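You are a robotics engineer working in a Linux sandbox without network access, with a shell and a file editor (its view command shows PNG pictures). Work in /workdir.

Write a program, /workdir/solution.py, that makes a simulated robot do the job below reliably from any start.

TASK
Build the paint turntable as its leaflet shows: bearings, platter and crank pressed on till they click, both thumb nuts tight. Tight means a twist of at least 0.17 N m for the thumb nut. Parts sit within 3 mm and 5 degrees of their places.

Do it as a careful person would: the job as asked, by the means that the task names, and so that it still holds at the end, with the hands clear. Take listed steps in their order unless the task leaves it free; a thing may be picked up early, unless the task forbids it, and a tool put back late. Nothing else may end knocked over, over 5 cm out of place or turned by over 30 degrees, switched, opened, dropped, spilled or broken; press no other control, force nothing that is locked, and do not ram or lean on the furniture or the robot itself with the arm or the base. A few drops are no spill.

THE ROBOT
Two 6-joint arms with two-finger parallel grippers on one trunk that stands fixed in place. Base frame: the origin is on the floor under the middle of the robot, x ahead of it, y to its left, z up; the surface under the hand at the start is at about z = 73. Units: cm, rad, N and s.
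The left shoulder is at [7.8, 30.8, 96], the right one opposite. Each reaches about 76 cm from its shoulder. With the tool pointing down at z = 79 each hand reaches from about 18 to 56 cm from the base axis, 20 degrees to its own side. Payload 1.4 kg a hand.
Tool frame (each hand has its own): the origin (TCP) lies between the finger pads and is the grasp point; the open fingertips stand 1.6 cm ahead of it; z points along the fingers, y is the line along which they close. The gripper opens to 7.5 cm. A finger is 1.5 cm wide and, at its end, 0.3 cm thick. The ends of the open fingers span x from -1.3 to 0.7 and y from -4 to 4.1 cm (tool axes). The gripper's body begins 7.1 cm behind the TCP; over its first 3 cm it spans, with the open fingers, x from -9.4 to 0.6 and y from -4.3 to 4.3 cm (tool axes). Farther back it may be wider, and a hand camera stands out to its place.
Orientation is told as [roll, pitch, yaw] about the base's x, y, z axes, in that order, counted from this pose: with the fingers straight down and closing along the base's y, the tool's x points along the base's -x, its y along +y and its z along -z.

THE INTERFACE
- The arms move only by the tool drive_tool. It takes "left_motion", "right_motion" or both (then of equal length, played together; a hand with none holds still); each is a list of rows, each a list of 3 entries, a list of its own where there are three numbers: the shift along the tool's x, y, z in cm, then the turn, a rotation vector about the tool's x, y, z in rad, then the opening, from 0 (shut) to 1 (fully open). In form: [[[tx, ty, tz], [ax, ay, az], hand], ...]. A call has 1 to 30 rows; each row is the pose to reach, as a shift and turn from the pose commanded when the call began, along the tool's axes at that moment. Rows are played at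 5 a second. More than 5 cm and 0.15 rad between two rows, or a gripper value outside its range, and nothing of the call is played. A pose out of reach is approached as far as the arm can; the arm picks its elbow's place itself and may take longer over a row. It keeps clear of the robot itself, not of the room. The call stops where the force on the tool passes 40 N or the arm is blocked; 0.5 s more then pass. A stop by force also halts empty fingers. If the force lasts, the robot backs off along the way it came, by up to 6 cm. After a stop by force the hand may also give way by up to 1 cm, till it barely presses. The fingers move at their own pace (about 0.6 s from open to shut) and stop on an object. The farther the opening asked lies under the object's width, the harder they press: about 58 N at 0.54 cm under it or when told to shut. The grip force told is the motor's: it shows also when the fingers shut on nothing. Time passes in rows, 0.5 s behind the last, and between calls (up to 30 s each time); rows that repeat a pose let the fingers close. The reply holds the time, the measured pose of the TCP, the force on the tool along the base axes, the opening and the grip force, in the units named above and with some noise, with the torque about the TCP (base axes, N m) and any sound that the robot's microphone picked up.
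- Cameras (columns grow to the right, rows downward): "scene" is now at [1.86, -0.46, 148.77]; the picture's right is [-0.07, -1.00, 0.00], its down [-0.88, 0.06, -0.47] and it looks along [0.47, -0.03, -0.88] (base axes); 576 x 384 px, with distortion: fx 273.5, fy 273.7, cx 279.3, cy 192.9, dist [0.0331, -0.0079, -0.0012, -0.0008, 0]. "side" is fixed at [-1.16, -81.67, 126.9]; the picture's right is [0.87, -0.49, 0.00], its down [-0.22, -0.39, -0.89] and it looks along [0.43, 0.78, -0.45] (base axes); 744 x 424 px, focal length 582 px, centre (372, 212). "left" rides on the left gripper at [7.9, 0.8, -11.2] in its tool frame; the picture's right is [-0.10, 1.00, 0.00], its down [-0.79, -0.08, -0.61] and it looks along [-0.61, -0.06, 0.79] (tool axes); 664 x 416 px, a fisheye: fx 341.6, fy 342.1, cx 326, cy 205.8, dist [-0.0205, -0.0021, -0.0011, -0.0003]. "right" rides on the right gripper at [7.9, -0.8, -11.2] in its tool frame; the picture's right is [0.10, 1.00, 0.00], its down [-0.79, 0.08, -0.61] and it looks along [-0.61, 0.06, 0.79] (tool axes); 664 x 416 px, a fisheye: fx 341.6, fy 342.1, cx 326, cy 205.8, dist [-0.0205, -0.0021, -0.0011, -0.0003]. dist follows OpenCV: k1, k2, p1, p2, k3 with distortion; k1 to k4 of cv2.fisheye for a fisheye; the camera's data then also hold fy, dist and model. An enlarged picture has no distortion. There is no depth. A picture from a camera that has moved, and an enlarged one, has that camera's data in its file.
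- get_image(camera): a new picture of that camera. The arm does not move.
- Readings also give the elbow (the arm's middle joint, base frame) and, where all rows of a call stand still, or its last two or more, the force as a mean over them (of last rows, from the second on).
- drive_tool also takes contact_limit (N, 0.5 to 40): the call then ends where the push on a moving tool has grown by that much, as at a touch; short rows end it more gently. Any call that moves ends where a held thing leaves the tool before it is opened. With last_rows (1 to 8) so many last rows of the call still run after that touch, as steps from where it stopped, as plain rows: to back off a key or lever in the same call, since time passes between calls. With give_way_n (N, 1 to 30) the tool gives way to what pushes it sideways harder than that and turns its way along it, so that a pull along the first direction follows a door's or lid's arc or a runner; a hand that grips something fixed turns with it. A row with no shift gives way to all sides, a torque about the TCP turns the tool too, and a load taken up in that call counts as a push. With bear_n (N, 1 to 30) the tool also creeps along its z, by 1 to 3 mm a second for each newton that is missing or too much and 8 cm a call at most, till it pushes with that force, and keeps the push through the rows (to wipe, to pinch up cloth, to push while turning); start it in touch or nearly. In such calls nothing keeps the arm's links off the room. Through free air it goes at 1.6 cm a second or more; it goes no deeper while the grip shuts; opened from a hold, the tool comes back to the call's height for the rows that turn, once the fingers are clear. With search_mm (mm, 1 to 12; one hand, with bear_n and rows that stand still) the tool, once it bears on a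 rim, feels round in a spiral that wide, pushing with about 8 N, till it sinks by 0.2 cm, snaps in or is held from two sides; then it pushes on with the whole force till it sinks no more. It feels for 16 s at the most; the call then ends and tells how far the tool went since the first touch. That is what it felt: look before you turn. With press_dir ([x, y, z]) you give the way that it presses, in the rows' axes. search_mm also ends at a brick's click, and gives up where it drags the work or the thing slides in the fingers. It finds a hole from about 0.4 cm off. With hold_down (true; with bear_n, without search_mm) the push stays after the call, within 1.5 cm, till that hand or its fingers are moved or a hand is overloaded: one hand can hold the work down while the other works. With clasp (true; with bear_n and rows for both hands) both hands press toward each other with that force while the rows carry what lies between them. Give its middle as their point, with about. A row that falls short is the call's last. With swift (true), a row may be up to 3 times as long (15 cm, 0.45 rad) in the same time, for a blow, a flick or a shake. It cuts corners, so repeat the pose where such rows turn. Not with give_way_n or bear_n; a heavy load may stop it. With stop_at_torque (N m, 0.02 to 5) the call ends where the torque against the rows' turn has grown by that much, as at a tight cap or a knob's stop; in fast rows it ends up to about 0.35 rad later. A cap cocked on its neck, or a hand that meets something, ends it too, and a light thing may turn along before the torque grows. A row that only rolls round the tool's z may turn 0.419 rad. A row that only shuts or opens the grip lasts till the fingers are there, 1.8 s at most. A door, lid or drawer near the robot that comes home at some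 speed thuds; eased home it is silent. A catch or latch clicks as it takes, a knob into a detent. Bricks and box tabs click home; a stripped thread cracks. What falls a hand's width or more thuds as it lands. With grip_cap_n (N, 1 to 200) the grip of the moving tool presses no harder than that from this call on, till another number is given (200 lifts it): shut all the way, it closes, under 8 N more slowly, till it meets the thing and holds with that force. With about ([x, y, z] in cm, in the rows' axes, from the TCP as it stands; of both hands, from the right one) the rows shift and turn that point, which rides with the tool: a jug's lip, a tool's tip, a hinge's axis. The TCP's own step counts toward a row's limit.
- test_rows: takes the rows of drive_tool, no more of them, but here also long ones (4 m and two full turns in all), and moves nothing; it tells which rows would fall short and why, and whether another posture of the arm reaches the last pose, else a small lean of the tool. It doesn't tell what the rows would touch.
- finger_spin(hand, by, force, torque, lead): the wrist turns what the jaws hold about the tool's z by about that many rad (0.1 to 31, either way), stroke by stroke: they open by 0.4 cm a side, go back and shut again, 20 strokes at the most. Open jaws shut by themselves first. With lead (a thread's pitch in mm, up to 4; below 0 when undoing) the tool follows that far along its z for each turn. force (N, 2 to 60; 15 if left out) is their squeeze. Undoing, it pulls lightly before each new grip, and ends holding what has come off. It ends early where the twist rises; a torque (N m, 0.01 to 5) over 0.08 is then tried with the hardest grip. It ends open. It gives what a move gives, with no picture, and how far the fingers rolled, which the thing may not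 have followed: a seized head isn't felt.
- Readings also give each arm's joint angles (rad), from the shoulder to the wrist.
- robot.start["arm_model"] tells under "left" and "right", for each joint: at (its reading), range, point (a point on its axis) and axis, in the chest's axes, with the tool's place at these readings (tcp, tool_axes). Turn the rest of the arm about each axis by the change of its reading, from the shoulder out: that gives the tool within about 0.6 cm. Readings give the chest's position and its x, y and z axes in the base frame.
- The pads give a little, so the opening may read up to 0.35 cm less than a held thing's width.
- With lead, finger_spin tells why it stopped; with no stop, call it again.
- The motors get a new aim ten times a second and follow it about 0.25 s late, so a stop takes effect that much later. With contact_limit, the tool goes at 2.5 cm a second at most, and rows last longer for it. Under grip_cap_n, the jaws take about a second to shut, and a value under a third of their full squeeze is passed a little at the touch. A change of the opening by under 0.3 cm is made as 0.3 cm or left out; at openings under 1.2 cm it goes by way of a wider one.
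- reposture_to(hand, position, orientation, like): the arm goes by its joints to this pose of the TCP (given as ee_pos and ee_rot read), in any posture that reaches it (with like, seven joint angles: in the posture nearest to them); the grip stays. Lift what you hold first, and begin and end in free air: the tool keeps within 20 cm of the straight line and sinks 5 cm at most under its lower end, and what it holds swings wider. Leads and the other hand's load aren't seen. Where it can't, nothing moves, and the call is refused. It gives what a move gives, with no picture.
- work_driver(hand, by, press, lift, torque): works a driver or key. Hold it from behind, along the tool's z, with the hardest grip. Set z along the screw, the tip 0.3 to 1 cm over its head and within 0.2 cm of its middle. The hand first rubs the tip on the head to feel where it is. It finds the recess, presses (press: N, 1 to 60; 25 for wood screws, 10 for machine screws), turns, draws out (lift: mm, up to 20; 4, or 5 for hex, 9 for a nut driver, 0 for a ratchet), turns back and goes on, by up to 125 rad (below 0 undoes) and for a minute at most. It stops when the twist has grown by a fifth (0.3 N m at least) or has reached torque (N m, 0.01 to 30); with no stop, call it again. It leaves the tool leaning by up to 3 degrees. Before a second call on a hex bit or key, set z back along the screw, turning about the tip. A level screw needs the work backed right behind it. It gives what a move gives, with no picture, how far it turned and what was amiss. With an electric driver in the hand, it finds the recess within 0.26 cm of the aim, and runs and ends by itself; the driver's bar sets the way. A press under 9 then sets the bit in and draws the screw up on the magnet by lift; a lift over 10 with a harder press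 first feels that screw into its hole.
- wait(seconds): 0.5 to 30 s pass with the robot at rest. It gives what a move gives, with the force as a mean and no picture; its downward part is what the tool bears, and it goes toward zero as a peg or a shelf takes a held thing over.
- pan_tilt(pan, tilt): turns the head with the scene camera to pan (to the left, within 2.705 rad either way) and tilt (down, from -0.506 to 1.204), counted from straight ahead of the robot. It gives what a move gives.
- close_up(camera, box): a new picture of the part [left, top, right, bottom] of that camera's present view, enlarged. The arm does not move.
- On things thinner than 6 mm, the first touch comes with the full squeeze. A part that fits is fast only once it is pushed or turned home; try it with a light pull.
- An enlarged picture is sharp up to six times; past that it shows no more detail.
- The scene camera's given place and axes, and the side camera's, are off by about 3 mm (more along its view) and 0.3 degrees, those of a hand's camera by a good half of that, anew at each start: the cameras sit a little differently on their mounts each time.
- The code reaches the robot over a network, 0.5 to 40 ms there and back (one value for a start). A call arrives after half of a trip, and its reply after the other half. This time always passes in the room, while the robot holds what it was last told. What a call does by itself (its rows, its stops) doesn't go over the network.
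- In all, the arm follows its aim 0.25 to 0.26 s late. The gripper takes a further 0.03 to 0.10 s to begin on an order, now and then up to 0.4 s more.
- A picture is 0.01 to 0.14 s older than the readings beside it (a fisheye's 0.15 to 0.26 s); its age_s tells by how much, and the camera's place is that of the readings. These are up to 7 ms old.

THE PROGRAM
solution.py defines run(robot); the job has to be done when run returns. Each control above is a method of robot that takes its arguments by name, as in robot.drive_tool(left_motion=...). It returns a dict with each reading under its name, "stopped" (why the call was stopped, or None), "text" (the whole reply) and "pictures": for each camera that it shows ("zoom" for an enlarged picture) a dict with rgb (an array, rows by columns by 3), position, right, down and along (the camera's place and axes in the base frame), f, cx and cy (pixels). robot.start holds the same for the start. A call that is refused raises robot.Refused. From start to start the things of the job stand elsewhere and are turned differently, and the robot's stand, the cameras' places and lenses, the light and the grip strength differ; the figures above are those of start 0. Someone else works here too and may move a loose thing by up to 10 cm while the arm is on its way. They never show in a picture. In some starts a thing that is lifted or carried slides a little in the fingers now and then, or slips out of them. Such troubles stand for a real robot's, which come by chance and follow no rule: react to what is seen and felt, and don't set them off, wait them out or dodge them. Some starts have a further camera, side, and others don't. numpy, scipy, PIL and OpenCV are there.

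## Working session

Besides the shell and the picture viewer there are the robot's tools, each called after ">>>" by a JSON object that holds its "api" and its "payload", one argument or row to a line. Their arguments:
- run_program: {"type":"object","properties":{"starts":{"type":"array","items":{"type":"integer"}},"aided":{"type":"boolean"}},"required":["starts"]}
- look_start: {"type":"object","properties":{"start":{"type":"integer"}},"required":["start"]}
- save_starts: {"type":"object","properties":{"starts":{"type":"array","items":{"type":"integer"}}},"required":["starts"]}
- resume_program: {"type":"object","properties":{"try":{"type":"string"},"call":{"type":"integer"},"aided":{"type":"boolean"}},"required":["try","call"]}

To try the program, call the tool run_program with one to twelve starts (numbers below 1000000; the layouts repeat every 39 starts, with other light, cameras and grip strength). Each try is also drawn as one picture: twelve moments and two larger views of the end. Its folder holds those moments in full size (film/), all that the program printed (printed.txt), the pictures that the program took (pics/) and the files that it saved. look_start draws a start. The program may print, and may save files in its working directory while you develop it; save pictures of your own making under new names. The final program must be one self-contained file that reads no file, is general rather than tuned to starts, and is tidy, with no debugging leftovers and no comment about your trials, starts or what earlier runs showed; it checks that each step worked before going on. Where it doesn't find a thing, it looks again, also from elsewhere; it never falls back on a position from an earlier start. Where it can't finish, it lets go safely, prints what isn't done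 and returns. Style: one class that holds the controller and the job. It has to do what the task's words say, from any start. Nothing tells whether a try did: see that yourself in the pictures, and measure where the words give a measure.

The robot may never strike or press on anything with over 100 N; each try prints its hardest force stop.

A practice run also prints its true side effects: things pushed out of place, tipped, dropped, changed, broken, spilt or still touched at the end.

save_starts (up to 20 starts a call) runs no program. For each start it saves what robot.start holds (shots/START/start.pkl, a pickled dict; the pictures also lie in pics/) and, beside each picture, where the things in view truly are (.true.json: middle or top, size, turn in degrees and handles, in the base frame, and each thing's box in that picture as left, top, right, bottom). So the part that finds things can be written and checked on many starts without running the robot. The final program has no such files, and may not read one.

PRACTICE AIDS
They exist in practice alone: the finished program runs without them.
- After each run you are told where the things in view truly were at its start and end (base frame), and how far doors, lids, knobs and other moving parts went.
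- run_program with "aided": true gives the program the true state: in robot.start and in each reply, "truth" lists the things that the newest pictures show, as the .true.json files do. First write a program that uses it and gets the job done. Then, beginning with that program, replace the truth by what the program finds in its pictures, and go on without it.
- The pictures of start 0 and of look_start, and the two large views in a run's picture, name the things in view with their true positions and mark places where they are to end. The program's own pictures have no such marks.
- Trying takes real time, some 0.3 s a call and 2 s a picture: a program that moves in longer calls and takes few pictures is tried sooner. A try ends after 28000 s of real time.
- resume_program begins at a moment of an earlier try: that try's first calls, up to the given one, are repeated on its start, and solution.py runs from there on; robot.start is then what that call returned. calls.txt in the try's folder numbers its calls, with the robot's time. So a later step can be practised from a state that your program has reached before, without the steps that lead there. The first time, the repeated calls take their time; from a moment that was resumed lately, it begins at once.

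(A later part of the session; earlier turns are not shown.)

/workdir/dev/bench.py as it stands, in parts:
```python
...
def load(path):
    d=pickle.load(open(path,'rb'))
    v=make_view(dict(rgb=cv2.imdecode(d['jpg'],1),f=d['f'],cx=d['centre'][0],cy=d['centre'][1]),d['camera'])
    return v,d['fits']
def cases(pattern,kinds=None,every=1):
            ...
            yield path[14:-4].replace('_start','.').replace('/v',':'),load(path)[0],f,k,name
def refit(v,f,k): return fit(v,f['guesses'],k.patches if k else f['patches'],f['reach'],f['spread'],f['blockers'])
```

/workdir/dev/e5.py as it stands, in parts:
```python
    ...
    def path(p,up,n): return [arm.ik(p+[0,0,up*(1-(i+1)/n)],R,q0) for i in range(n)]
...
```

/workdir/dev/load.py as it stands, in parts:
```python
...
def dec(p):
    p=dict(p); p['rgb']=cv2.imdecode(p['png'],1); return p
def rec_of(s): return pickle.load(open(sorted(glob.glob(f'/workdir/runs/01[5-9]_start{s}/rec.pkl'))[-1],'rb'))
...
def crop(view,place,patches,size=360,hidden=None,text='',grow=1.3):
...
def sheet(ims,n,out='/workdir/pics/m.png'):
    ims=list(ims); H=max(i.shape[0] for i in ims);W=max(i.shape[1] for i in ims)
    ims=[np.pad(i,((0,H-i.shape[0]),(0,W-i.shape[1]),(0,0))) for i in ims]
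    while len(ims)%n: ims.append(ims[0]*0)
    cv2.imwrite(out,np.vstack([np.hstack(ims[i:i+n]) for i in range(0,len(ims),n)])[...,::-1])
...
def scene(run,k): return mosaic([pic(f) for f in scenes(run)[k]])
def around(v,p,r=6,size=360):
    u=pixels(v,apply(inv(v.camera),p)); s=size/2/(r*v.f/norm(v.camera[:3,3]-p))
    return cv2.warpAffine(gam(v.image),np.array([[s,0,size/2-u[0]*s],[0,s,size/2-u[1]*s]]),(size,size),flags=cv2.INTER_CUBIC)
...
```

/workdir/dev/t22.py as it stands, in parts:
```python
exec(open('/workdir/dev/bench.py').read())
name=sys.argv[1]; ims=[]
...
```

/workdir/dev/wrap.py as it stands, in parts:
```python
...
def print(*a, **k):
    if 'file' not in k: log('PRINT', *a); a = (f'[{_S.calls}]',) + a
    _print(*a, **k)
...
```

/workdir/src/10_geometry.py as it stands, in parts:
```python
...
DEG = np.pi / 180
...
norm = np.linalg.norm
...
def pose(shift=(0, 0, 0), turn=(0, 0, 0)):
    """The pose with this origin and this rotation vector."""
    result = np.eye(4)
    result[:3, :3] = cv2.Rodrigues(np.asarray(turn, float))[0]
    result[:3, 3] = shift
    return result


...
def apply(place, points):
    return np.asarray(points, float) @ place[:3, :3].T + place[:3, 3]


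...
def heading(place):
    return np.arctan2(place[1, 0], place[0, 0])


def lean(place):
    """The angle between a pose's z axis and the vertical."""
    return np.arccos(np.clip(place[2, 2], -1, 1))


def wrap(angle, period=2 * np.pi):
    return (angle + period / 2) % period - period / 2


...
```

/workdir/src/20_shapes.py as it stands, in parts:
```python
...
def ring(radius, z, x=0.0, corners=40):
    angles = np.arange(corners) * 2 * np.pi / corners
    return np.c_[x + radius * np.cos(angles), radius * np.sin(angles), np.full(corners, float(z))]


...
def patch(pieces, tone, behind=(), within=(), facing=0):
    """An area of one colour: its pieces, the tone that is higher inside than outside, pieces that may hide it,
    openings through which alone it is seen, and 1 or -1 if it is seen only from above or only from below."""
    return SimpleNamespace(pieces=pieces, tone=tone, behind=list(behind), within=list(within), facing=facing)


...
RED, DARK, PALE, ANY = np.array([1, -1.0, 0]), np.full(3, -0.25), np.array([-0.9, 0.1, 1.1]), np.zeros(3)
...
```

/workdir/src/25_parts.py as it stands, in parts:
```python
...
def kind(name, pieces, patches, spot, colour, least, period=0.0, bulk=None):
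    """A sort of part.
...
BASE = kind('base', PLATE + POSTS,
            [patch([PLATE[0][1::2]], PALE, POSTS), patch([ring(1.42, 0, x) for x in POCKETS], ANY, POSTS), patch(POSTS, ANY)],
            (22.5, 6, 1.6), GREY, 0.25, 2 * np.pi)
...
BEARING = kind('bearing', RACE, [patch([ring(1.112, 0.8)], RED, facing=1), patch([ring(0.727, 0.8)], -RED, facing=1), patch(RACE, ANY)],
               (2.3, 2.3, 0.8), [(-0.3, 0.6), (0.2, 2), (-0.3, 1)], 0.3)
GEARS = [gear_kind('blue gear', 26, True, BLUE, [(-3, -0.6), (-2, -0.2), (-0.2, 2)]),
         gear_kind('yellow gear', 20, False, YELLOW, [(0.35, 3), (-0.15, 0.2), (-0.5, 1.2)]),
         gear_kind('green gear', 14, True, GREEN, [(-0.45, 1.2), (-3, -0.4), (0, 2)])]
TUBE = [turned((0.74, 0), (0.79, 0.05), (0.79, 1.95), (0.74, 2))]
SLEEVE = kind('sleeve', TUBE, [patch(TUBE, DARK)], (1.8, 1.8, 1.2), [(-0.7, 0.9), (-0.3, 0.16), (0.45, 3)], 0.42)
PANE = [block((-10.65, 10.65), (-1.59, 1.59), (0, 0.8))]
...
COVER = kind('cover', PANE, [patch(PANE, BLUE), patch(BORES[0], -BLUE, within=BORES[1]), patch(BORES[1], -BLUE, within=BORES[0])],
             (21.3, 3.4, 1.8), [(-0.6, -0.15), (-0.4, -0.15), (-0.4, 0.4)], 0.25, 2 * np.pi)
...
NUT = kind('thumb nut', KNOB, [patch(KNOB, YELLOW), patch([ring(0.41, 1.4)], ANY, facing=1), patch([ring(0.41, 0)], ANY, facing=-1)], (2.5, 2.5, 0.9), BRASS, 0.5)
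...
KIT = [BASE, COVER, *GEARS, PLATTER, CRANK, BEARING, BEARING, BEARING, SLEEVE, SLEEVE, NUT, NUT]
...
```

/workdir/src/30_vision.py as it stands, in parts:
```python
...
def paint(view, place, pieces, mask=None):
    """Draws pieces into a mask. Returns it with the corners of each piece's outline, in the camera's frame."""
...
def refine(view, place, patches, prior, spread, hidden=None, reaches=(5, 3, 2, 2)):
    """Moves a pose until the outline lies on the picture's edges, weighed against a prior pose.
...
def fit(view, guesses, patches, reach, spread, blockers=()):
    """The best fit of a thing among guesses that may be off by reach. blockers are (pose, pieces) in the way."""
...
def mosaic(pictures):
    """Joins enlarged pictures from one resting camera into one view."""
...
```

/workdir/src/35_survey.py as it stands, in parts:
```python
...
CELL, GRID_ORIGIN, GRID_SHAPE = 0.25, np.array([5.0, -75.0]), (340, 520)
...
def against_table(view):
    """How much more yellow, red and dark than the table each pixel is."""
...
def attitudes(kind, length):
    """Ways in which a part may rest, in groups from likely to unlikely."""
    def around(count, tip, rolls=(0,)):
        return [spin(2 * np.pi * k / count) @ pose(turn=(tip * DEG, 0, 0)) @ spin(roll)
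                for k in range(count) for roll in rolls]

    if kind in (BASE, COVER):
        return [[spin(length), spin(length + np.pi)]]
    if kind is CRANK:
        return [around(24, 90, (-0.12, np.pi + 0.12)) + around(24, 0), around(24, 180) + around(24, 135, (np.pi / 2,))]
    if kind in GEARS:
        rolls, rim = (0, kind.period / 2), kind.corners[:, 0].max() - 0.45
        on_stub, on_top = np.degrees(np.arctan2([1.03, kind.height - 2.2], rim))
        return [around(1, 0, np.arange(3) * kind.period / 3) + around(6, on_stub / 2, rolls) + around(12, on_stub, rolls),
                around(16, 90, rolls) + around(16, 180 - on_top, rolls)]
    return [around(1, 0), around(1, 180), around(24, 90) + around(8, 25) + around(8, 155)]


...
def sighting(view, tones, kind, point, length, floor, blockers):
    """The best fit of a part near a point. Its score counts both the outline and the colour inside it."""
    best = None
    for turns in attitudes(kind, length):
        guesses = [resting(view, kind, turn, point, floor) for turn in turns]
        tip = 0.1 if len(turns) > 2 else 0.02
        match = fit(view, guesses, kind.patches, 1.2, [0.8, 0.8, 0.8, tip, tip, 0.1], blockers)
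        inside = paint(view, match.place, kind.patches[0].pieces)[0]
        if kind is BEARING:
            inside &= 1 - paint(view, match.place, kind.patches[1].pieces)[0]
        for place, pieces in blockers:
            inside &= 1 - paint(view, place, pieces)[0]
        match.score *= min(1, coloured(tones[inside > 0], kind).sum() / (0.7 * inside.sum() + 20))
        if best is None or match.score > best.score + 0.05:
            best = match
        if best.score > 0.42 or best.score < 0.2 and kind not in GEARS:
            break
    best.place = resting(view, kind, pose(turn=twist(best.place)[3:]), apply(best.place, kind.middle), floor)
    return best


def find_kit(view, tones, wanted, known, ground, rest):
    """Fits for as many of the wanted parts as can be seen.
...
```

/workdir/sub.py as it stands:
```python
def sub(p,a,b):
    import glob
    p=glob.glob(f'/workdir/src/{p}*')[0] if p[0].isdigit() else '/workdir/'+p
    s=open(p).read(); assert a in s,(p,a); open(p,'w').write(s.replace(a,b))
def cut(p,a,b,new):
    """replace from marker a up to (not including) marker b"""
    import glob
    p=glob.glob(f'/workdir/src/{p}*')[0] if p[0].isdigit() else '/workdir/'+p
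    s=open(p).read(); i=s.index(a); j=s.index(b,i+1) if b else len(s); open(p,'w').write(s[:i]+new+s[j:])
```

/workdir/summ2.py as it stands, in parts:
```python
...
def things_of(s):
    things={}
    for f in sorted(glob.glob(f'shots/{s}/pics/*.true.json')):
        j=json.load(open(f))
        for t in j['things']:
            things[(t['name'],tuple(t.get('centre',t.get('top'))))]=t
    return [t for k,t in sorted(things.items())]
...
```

View /workdir/pics/m.png

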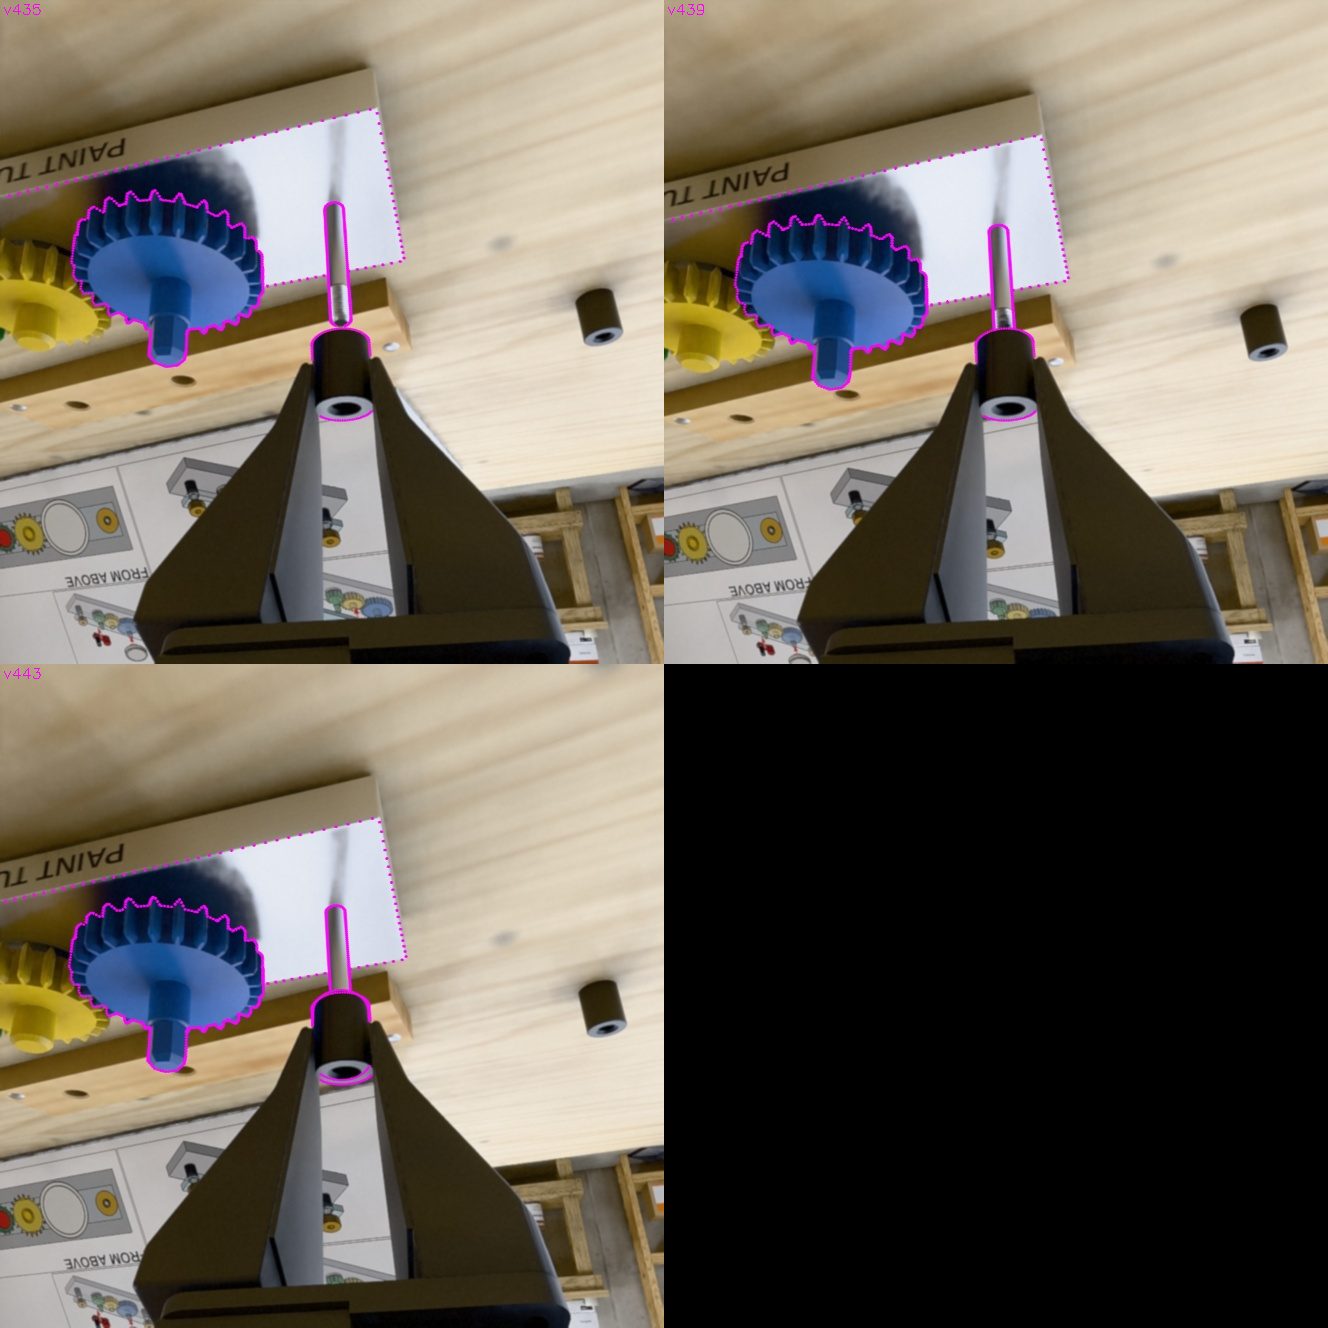

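```bash
cd /workdir && cat dev/t22.py dev/t7.py; cat > dev/t34.py <<'E'
exec(open('/workdir/dev/bench.py').read())
C=[c for c in cases('038*',['sleeve'],6) if c[2]['score']>.5]
print(len(C))
for r in (.33,.36,.38,.40,.42,.44,.47):
    o=[]
    for tone in (DARK,ANY):
        sc=[]
        for tag,v,f,k,name in C:
            mask=np.zeros(v.image.shape[:2],np.uint8)
            for pl,pc in f['blockers']: paint(v,pl,pc,mask)
            P=[patch(TUBE,DARK),patch([ring(r,2)],tone)]
            pl,s,n=refine(v,f['place'],P,f['place'],[.1,.1,.1,.02,.02,.02],mask,(3,2,2))
            s=refine(v,pl,P[1:],pl,[1e-3]*6,mask,(2,))
            if s[2]: sc.append(s[1])
        o.append(np.percentile(sc,[10,50,90]))
    print(r,*o)
E
python dev/t34.py
```

```text
exec(open('/workdir/dev/bench.py').read())
name=sys.argv[1]; ims=[]
R=[]
t0=time.time()
for tag,v,f,k,n in cases(sys.argv[2],[name],int(sys.argv[3])):
    m=refit(v,f,k); pat=k.patches if k else f['patches']
    d=norm(apply(m.place,k.middle if k else [0,0,0])-apply(f['place'],k.middle if k else [0,0,0]))
    R.append((m.score,f['score'],d,crop(v,m.place,pat,300,text=f"{tag} r{f['reach']}\n{f['score']:.2f}->{m.score:.2f} lean {lean(m.place)/DEG:.1f} d{d*10:.1f}")))
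a=np.array([r[:3] for r in R]); print(name,len(R),'new',np.percentile(a[:,0],[0,2,10,50,90]),'old',np.percentile(a[:,1],[0,2,10,50,90]),'d mm',10*np.percentile(a[:,2],[50,90,98,100]),'t',(time.time()-t0)/len(R))
R.sort(key=lambda r:r[0]); Q=sorted(R[10:],key=lambda r:-r[2])
sheet([r[3] for r in R[:10]+Q[:5]],5)
exec(open('/workdir/dev/load.py').read())
NAME={'base':'turntable base','cover':'clear cover','bearing':'ball bearing','sleeve':'spacer sleeve','platter':'white platter','crank':'red crank'}
ims=[]
for s in map(int,sys.argv[1:]):
    v=mosaic([dec(p) for p in rec_of(s)['tiles']]); t0=time.time(); c=against_table(v); T=things_of(s);  o=f'{s}:'
    found=find_kit(v,c,KIT,[],np.zeros(GRID_SHAPE),1.2)
    for m in found:
            k=m.kind;tt=[t for t in T if t['name']==NAME.get(k.name,k.name)]
            p=apply(m.place,k.middle); t=min(tt,key=lambda t:norm(p[:2]-t['centre'][:2])); d=norm(p[:2]-t['centre'][:2])
            ok=d<1.3 and abs(lean(m.place)/DEG-t['tilt'])<8 and (k not in(BASE,COVER) or abs(wrap(heading(m.place)-t['yaw']*DEG))<.05)
            o+='' if ok and m.score>k.least+.05 else f' {k.name[:2]}{m.score*100:.0f}'+('' if ok else 'X' if d>3 else f"?({d:.1f},{lean(m.place)/DEG:.0f}/{t['tilt']},y{wrap(heading(m.place)-t['yaw']*DEG)/DEG:.0f})")
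    h,bare=clutter_map(v,c,[(m.place,m.kind.pieces) for m in found])
    im=gam(from_above(v,v.image,0))//2; im[bare]+=30; im[h>1.3]=im[h>1.3]//2+np.uint8([0,120,0]); im[h>2]=(220,220,0);im[h>6]=(255,0,0);im[h>20]=(0,0,200)
    ims.append(im[::-1,::-1][50:290,130:440])
    print(o,len(found),f'{time.time()-t0:.0f}s',flush=True)
sheet(ims,5)
20
0.33 [0.01 0.05 0.17] [0.01 0.07 0.22]
0.36 [0.02 0.06 0.28] [0.01 0.07 0.29]
0.38 [0.02 0.07 0.4 ] [0.02 0.1  0.38]
0.4 [0.02 0.12 0.56] [0.03 0.1  0.54]
0.42 [0.03 0.3  0.73] [0.08 0.27 0.72]
0.44 [0.03 0.4  0.81] [0.1  0.38 0.8 ]
0.47 [0.04 0.34 0.71] [0.03 0.29 0.7 ]
```

```bash
cd /workdir && python - <<'E'
from sub import *
sub('25', "TUBE, [patch(TUBE, DARK)], (1.8, 1.8, 1.2), [(-0.7, 0.9), (-0.3, 0.16), (0.45, 3)], 0.42)", "TUBE, [patch(TUBE, DARK), patch([ring(0.45, 2)], DARK, facing=1)], (1.8, 1.8, 1.2),\n              [(-0.7, 0.9), (-0.3, 0.16), (0.45, 3)], 0.42)")
E
python dev/t22.py sleeve '03[68]*' 3
```

```text
sleeve 67 new [0.42 0.44 0.46 0.65 0.76] old [0.4  0.5  0.58 0.72 0.85] d mm [0.16 0.71 2.54 7.12] t 0.0818830426059552
```

View /workdir/pics/m.png

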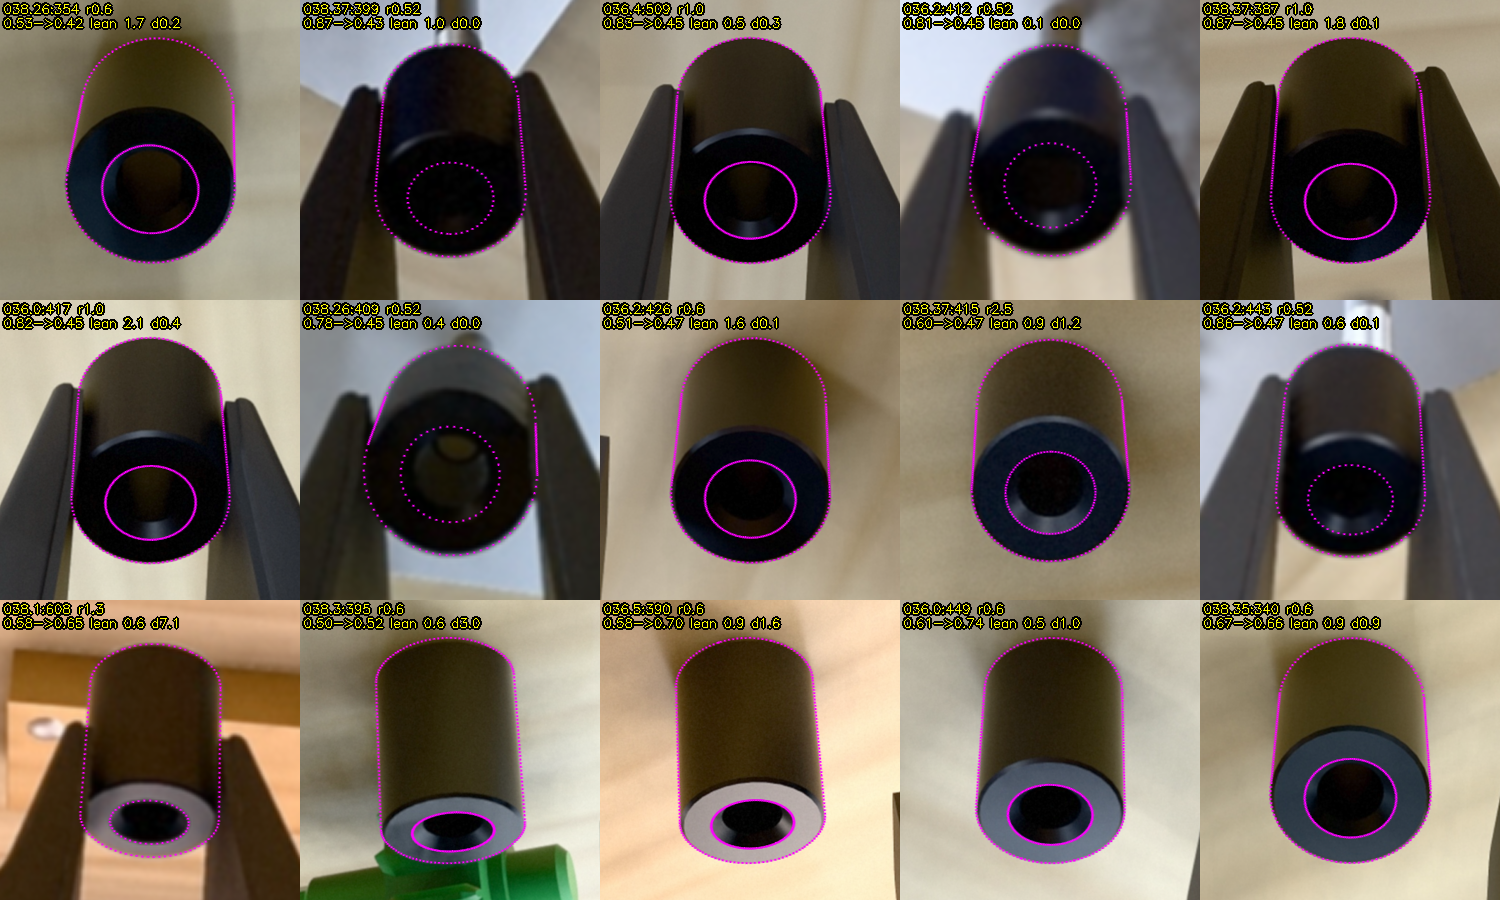

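```bash
cd /workdir && python - <<'E'
from sub import *
sub('35', "    return [around(1, 0), around(1, 180), around(24, 90) + around(8, 25) + around(8, 155)]",
"""    if kind in (BEARING, SLEEVE):
        return [around(1, 0), around(24, 89) + around(8, 25)]
    return [around(1, 0), around(1, 180), around(24, 90) + around(8, 25) + around(8, 155)]""")
sub('35', "        if best.score > 0.42 or best.score < 0.2 and kind not in GEARS:", "        if best.score > max(0.42, kind.least + 0.08) or best.score < 0.1 and kind not in GEARS:")
E
cat > dev/t35.py <<'E'
# survey scores over all recorded first scenes
exec(open('/workdir/dev/load.py').read())
NAME={'base':'turntable base','cover':'clear cover','bearing':'ball bearing','sleeve':'spacer sleeve','platter':'white platter','crank':'red crank'}
S={}
jobs=[(s,lambda s=s:mosaic([dec(p) for p in rec_of(s)['tiles']])) for s in list(range(13))+[21]]+[(int(r.split('start')[1]),lambda r=r:scene(os.path.basename(r),0)) for r in sorted(glob.glob('/workdir/runs/'+sys.argv[1]))]
for s,get in jobs[int(sys.argv[2])::int(sys.argv[3])]:
    v=get(); t0=time.time(); c=against_table(v); T=things_of(s%39);  o=f'{s}:'
    found=find_kit(v,c,KIT,[],np.zeros(GRID_SHAPE),1.2)
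    for m in found:
            k=m.kind;tt=[t for t in T if t['name']==NAME.get(k.name,k.name)]
            p=apply(m.place,k.middle); t=min(tt,key=lambda t:norm(p[:2]-t['centre'][:2])); d=norm(p[:2]-t['centre'][:2])
            ok=d<1.3 and abs(lean(m.place)/DEG-t['tilt'])<8 and (k not in(BASE,COVER) or abs(wrap(heading(m.place)-t['yaw']*DEG))<.05)
            S.setdefault(k.name,[]).append(m.score)
            o+='' if ok and m.score>k.least+.05 else f' {k.name[:2]}{m.score*100:.0f}'+('' if ok else 'X' if d>3 else f"?({d:.1f},{lean(m.place)/DEG:.0f}/{t['tilt']},y{wrap(heading(m.place)-t['yaw']*DEG)/DEG:.0f})")
    print(o,len(found),f'{time.time()-t0:.0f}s',flush=True)
for k in S: print(k,np.percentile(S[k],[0,10,50]))
E
(python dev/t35.py '03[58]*' 0 2 > /tmp/a.txt &  python dev/t35.py '03[58]*' 1 2 > /tmp/b.txt; wait); paste /tmp/a.txt /tmp/b.txt
```

```text
0: 13 5s	1: 14 5s
2: 14 5s	3: 13 5s
4: 13 6s	5: 14 8s
6: 14 5s	7: bl64?(0.2,14/22,y98) 14 5s
8: 14 6s	9: 14 6s
10: 14 6s	11: 14 5s
12: 14 7s	21: 14 5s
12: 14 7s	7: bl66?(0.2,13/22,y98) 14 5s
1: 14 5s	21: 14 5s
26: 14 5s	3: 13 5s
35: 14 6s	37: 14 5s
5: 14 5s	base [0.55 0.55 0.6 ]
base [0.53 0.55 0.59]	cover [0.46 0.5  0.52]
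cover [0.48 0.48 0.52]	blue gear [0.64 0.65 0.69]
blue gear [0.63 0.65 0.71]	yellow gear [0.54 0.54 0.56]
yellow gear [0.46 0.5  0.56]	green gear [0.58 0.58 0.62]
green gear [0.56 0.61 0.63]	platter [0.47 0.47 0.5 ]
platter [0.48 0.49 0.52]	crank [0.63 0.68 0.71]
crank [0.63 0.65 0.69]	bearing [0.37 0.54 0.61]
bearing [0.49 0.57 0.61]	sleeve [0.65 0.67 0.75]
sleeve [0.63 0.66 0.73]	thumb nut [0.6  0.61 0.62]
thumb nut [0.58 0.6  0.64]	
```

```bash
cd /workdir && cat > dev/t36.py <<'E'
exec(open('/workdir/dev/bench.py').read())
for kn in ('thumb nut','platter'):
  for reach in (2.5,.6,1.0):
    R=[]
    for tag,v,f,k,name in cases(sys.argv[1],[kn]):
        if abs(f['reach']-reach)>.01 or f['score']<.3: continue
        a=fit(v,[f['place']],k.patches,.6,f['spread'],f['blockers'])
        fl=f['place']@pose(k.middle,(np.pi,0,0))@pose(-k.middle)
        b=fit(v,[fl],k.patches,.6,f['spread'],f['blockers'])
        R.append((a.score,b.score,a.score-b.score))
    print(kn,reach,len(R),np.percentile(R,[0,10,50,100],axis=0).T.ravel())
E
python dev/t36.py '03[58]*'
```

```text
thumb nut 2.5 17 [0.46 0.47 0.51 0.61 0.37 0.37 0.41 0.5  0.   0.03 0.11 0.24]
thumb nut 0.6 17 [0.46 0.48 0.6  0.69 0.33 0.36 0.46 0.51 0.01 0.04 0.13 0.3 ]
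thumb nut 1.0 14 [0.57 0.58 0.68 0.76 0.26 0.28 0.47 0.5  0.12 0.12 0.24 0.44]
platter 2.5 17 [0.63 0.63 0.68 0.74 0.07 0.08 0.35 0.37 0.26 0.32 0.33 0.66]
platter 0.6 17 [0.58 0.63 0.67 0.71 0.05 0.07 0.32 0.35 0.27 0.3  0.35 0.66]
platter 1.0 17 [0.55 0.58 0.62 0.73 0.04 0.06 0.35 0.38 0.2  0.24 0.3  0.67]
```

```bash
cd /workdir && python dev/t22.py 'thumb nut' '03[58]*' 9
```

```text
thumb nut 90 new [0.09 0.11 0.16 0.43 0.69] old [0.07 0.11 0.16 0.43 0.7 ] d mm [ 0.08  3.64  8.58 10.1 ] t 0.05595489343007406
```

View /workdir/pics/m.png

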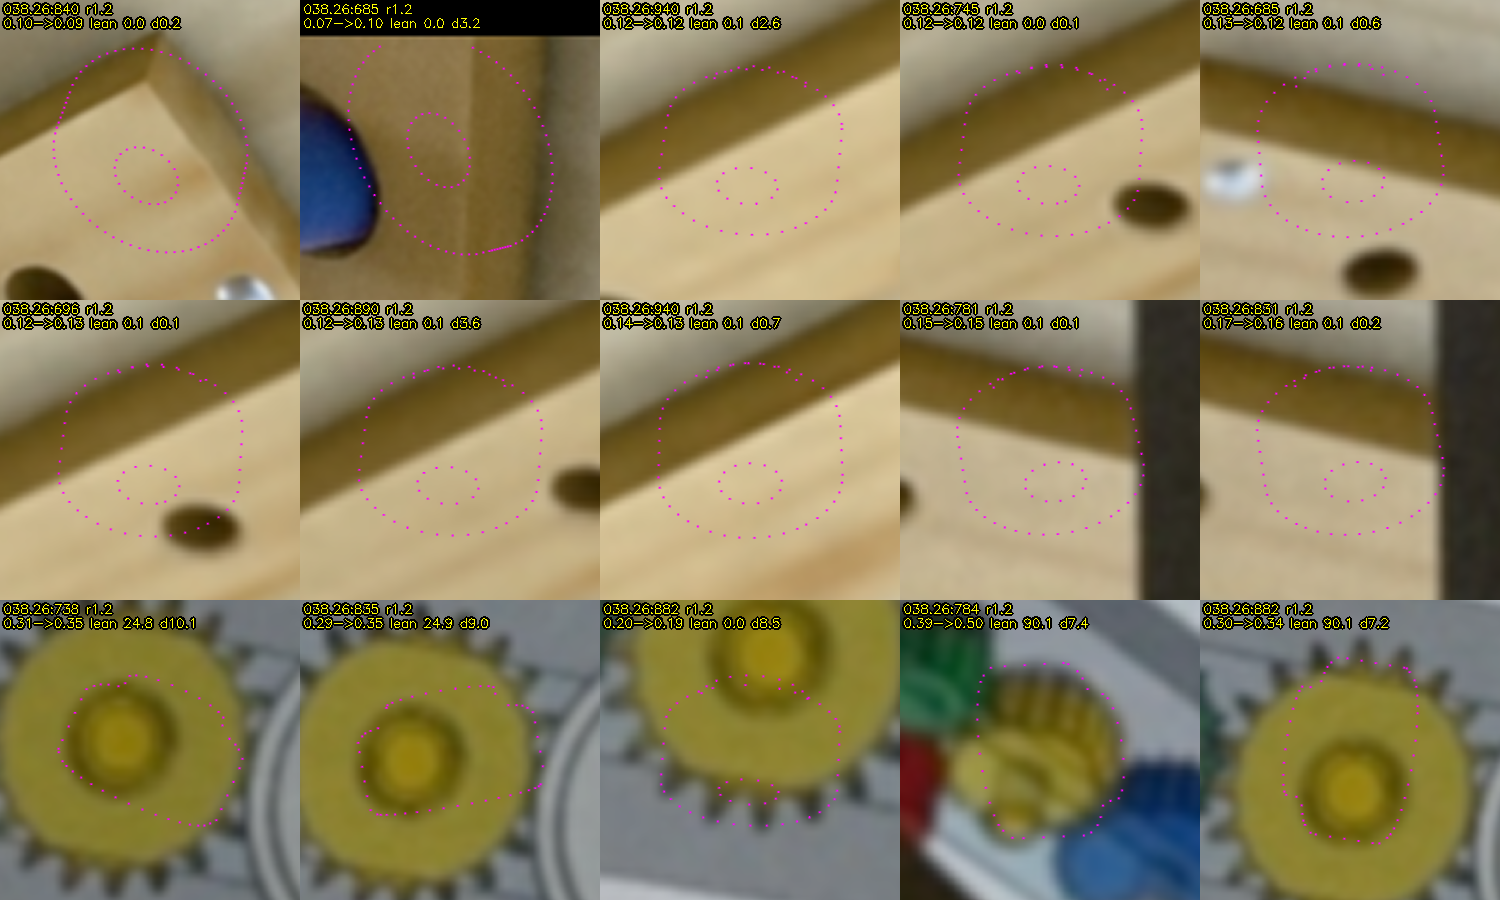

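```bash
cd /workdir && cat > dev/t37.py <<'E'
exec(open('/workdir/dev/bench.py').read())
ims=[];C=[]
for tag,v,f,k,name in cases('03[58]*',['thumb nut']):
    if f['reach'] in (2.5,.6) and f['score']>.3: C.append((tag,v,f))
for tag,v,f in C[::3][:10]: ims.append(crop(v,f['place'],NUT.patches,300,text=tag))
sheet(ims,5)
for r,z in ((1.08,1.4),(1.12,1.4),(1.16,1.37),(1.2,1.32),(.33,1.4),(.37,1.4),(.41,1.4),(.44,1.4)):
    sc=[]
    for tag,v,f in C:
        pl=refine(v,f['place'],[NUT.patches[0],patch([ring(r,z)],ANY)],f['place'],[.1,.1,.1,.02,.02,.02],None,(3,2,2))[0]
        sc.append(refine(v,pl,[patch([ring(r,z)],ANY)],pl,[1e-3]*6,None,(2,))[1])
    print(r,z,np.percentile(sc,[0,10,50,90]))
E
python dev/t37.py
```

```text
1.08 1.4 [0.01 0.01 0.03 0.1 ]
1.12 1.4 [0.01 0.02 0.04 0.3 ]
1.16 1.37 [0.02 0.17 0.46 0.64]
1.2 1.32 [0.09 0.23 0.34 0.49]
0.33 1.4 [0.04 0.06 0.12 0.5 ]
0.37 1.4 [0.05 0.07 0.17 0.24]
0.41 1.4 [0.1  0.22 0.48 0.68]
0.44 1.4 [0.05 0.1  0.24 0.32]
```

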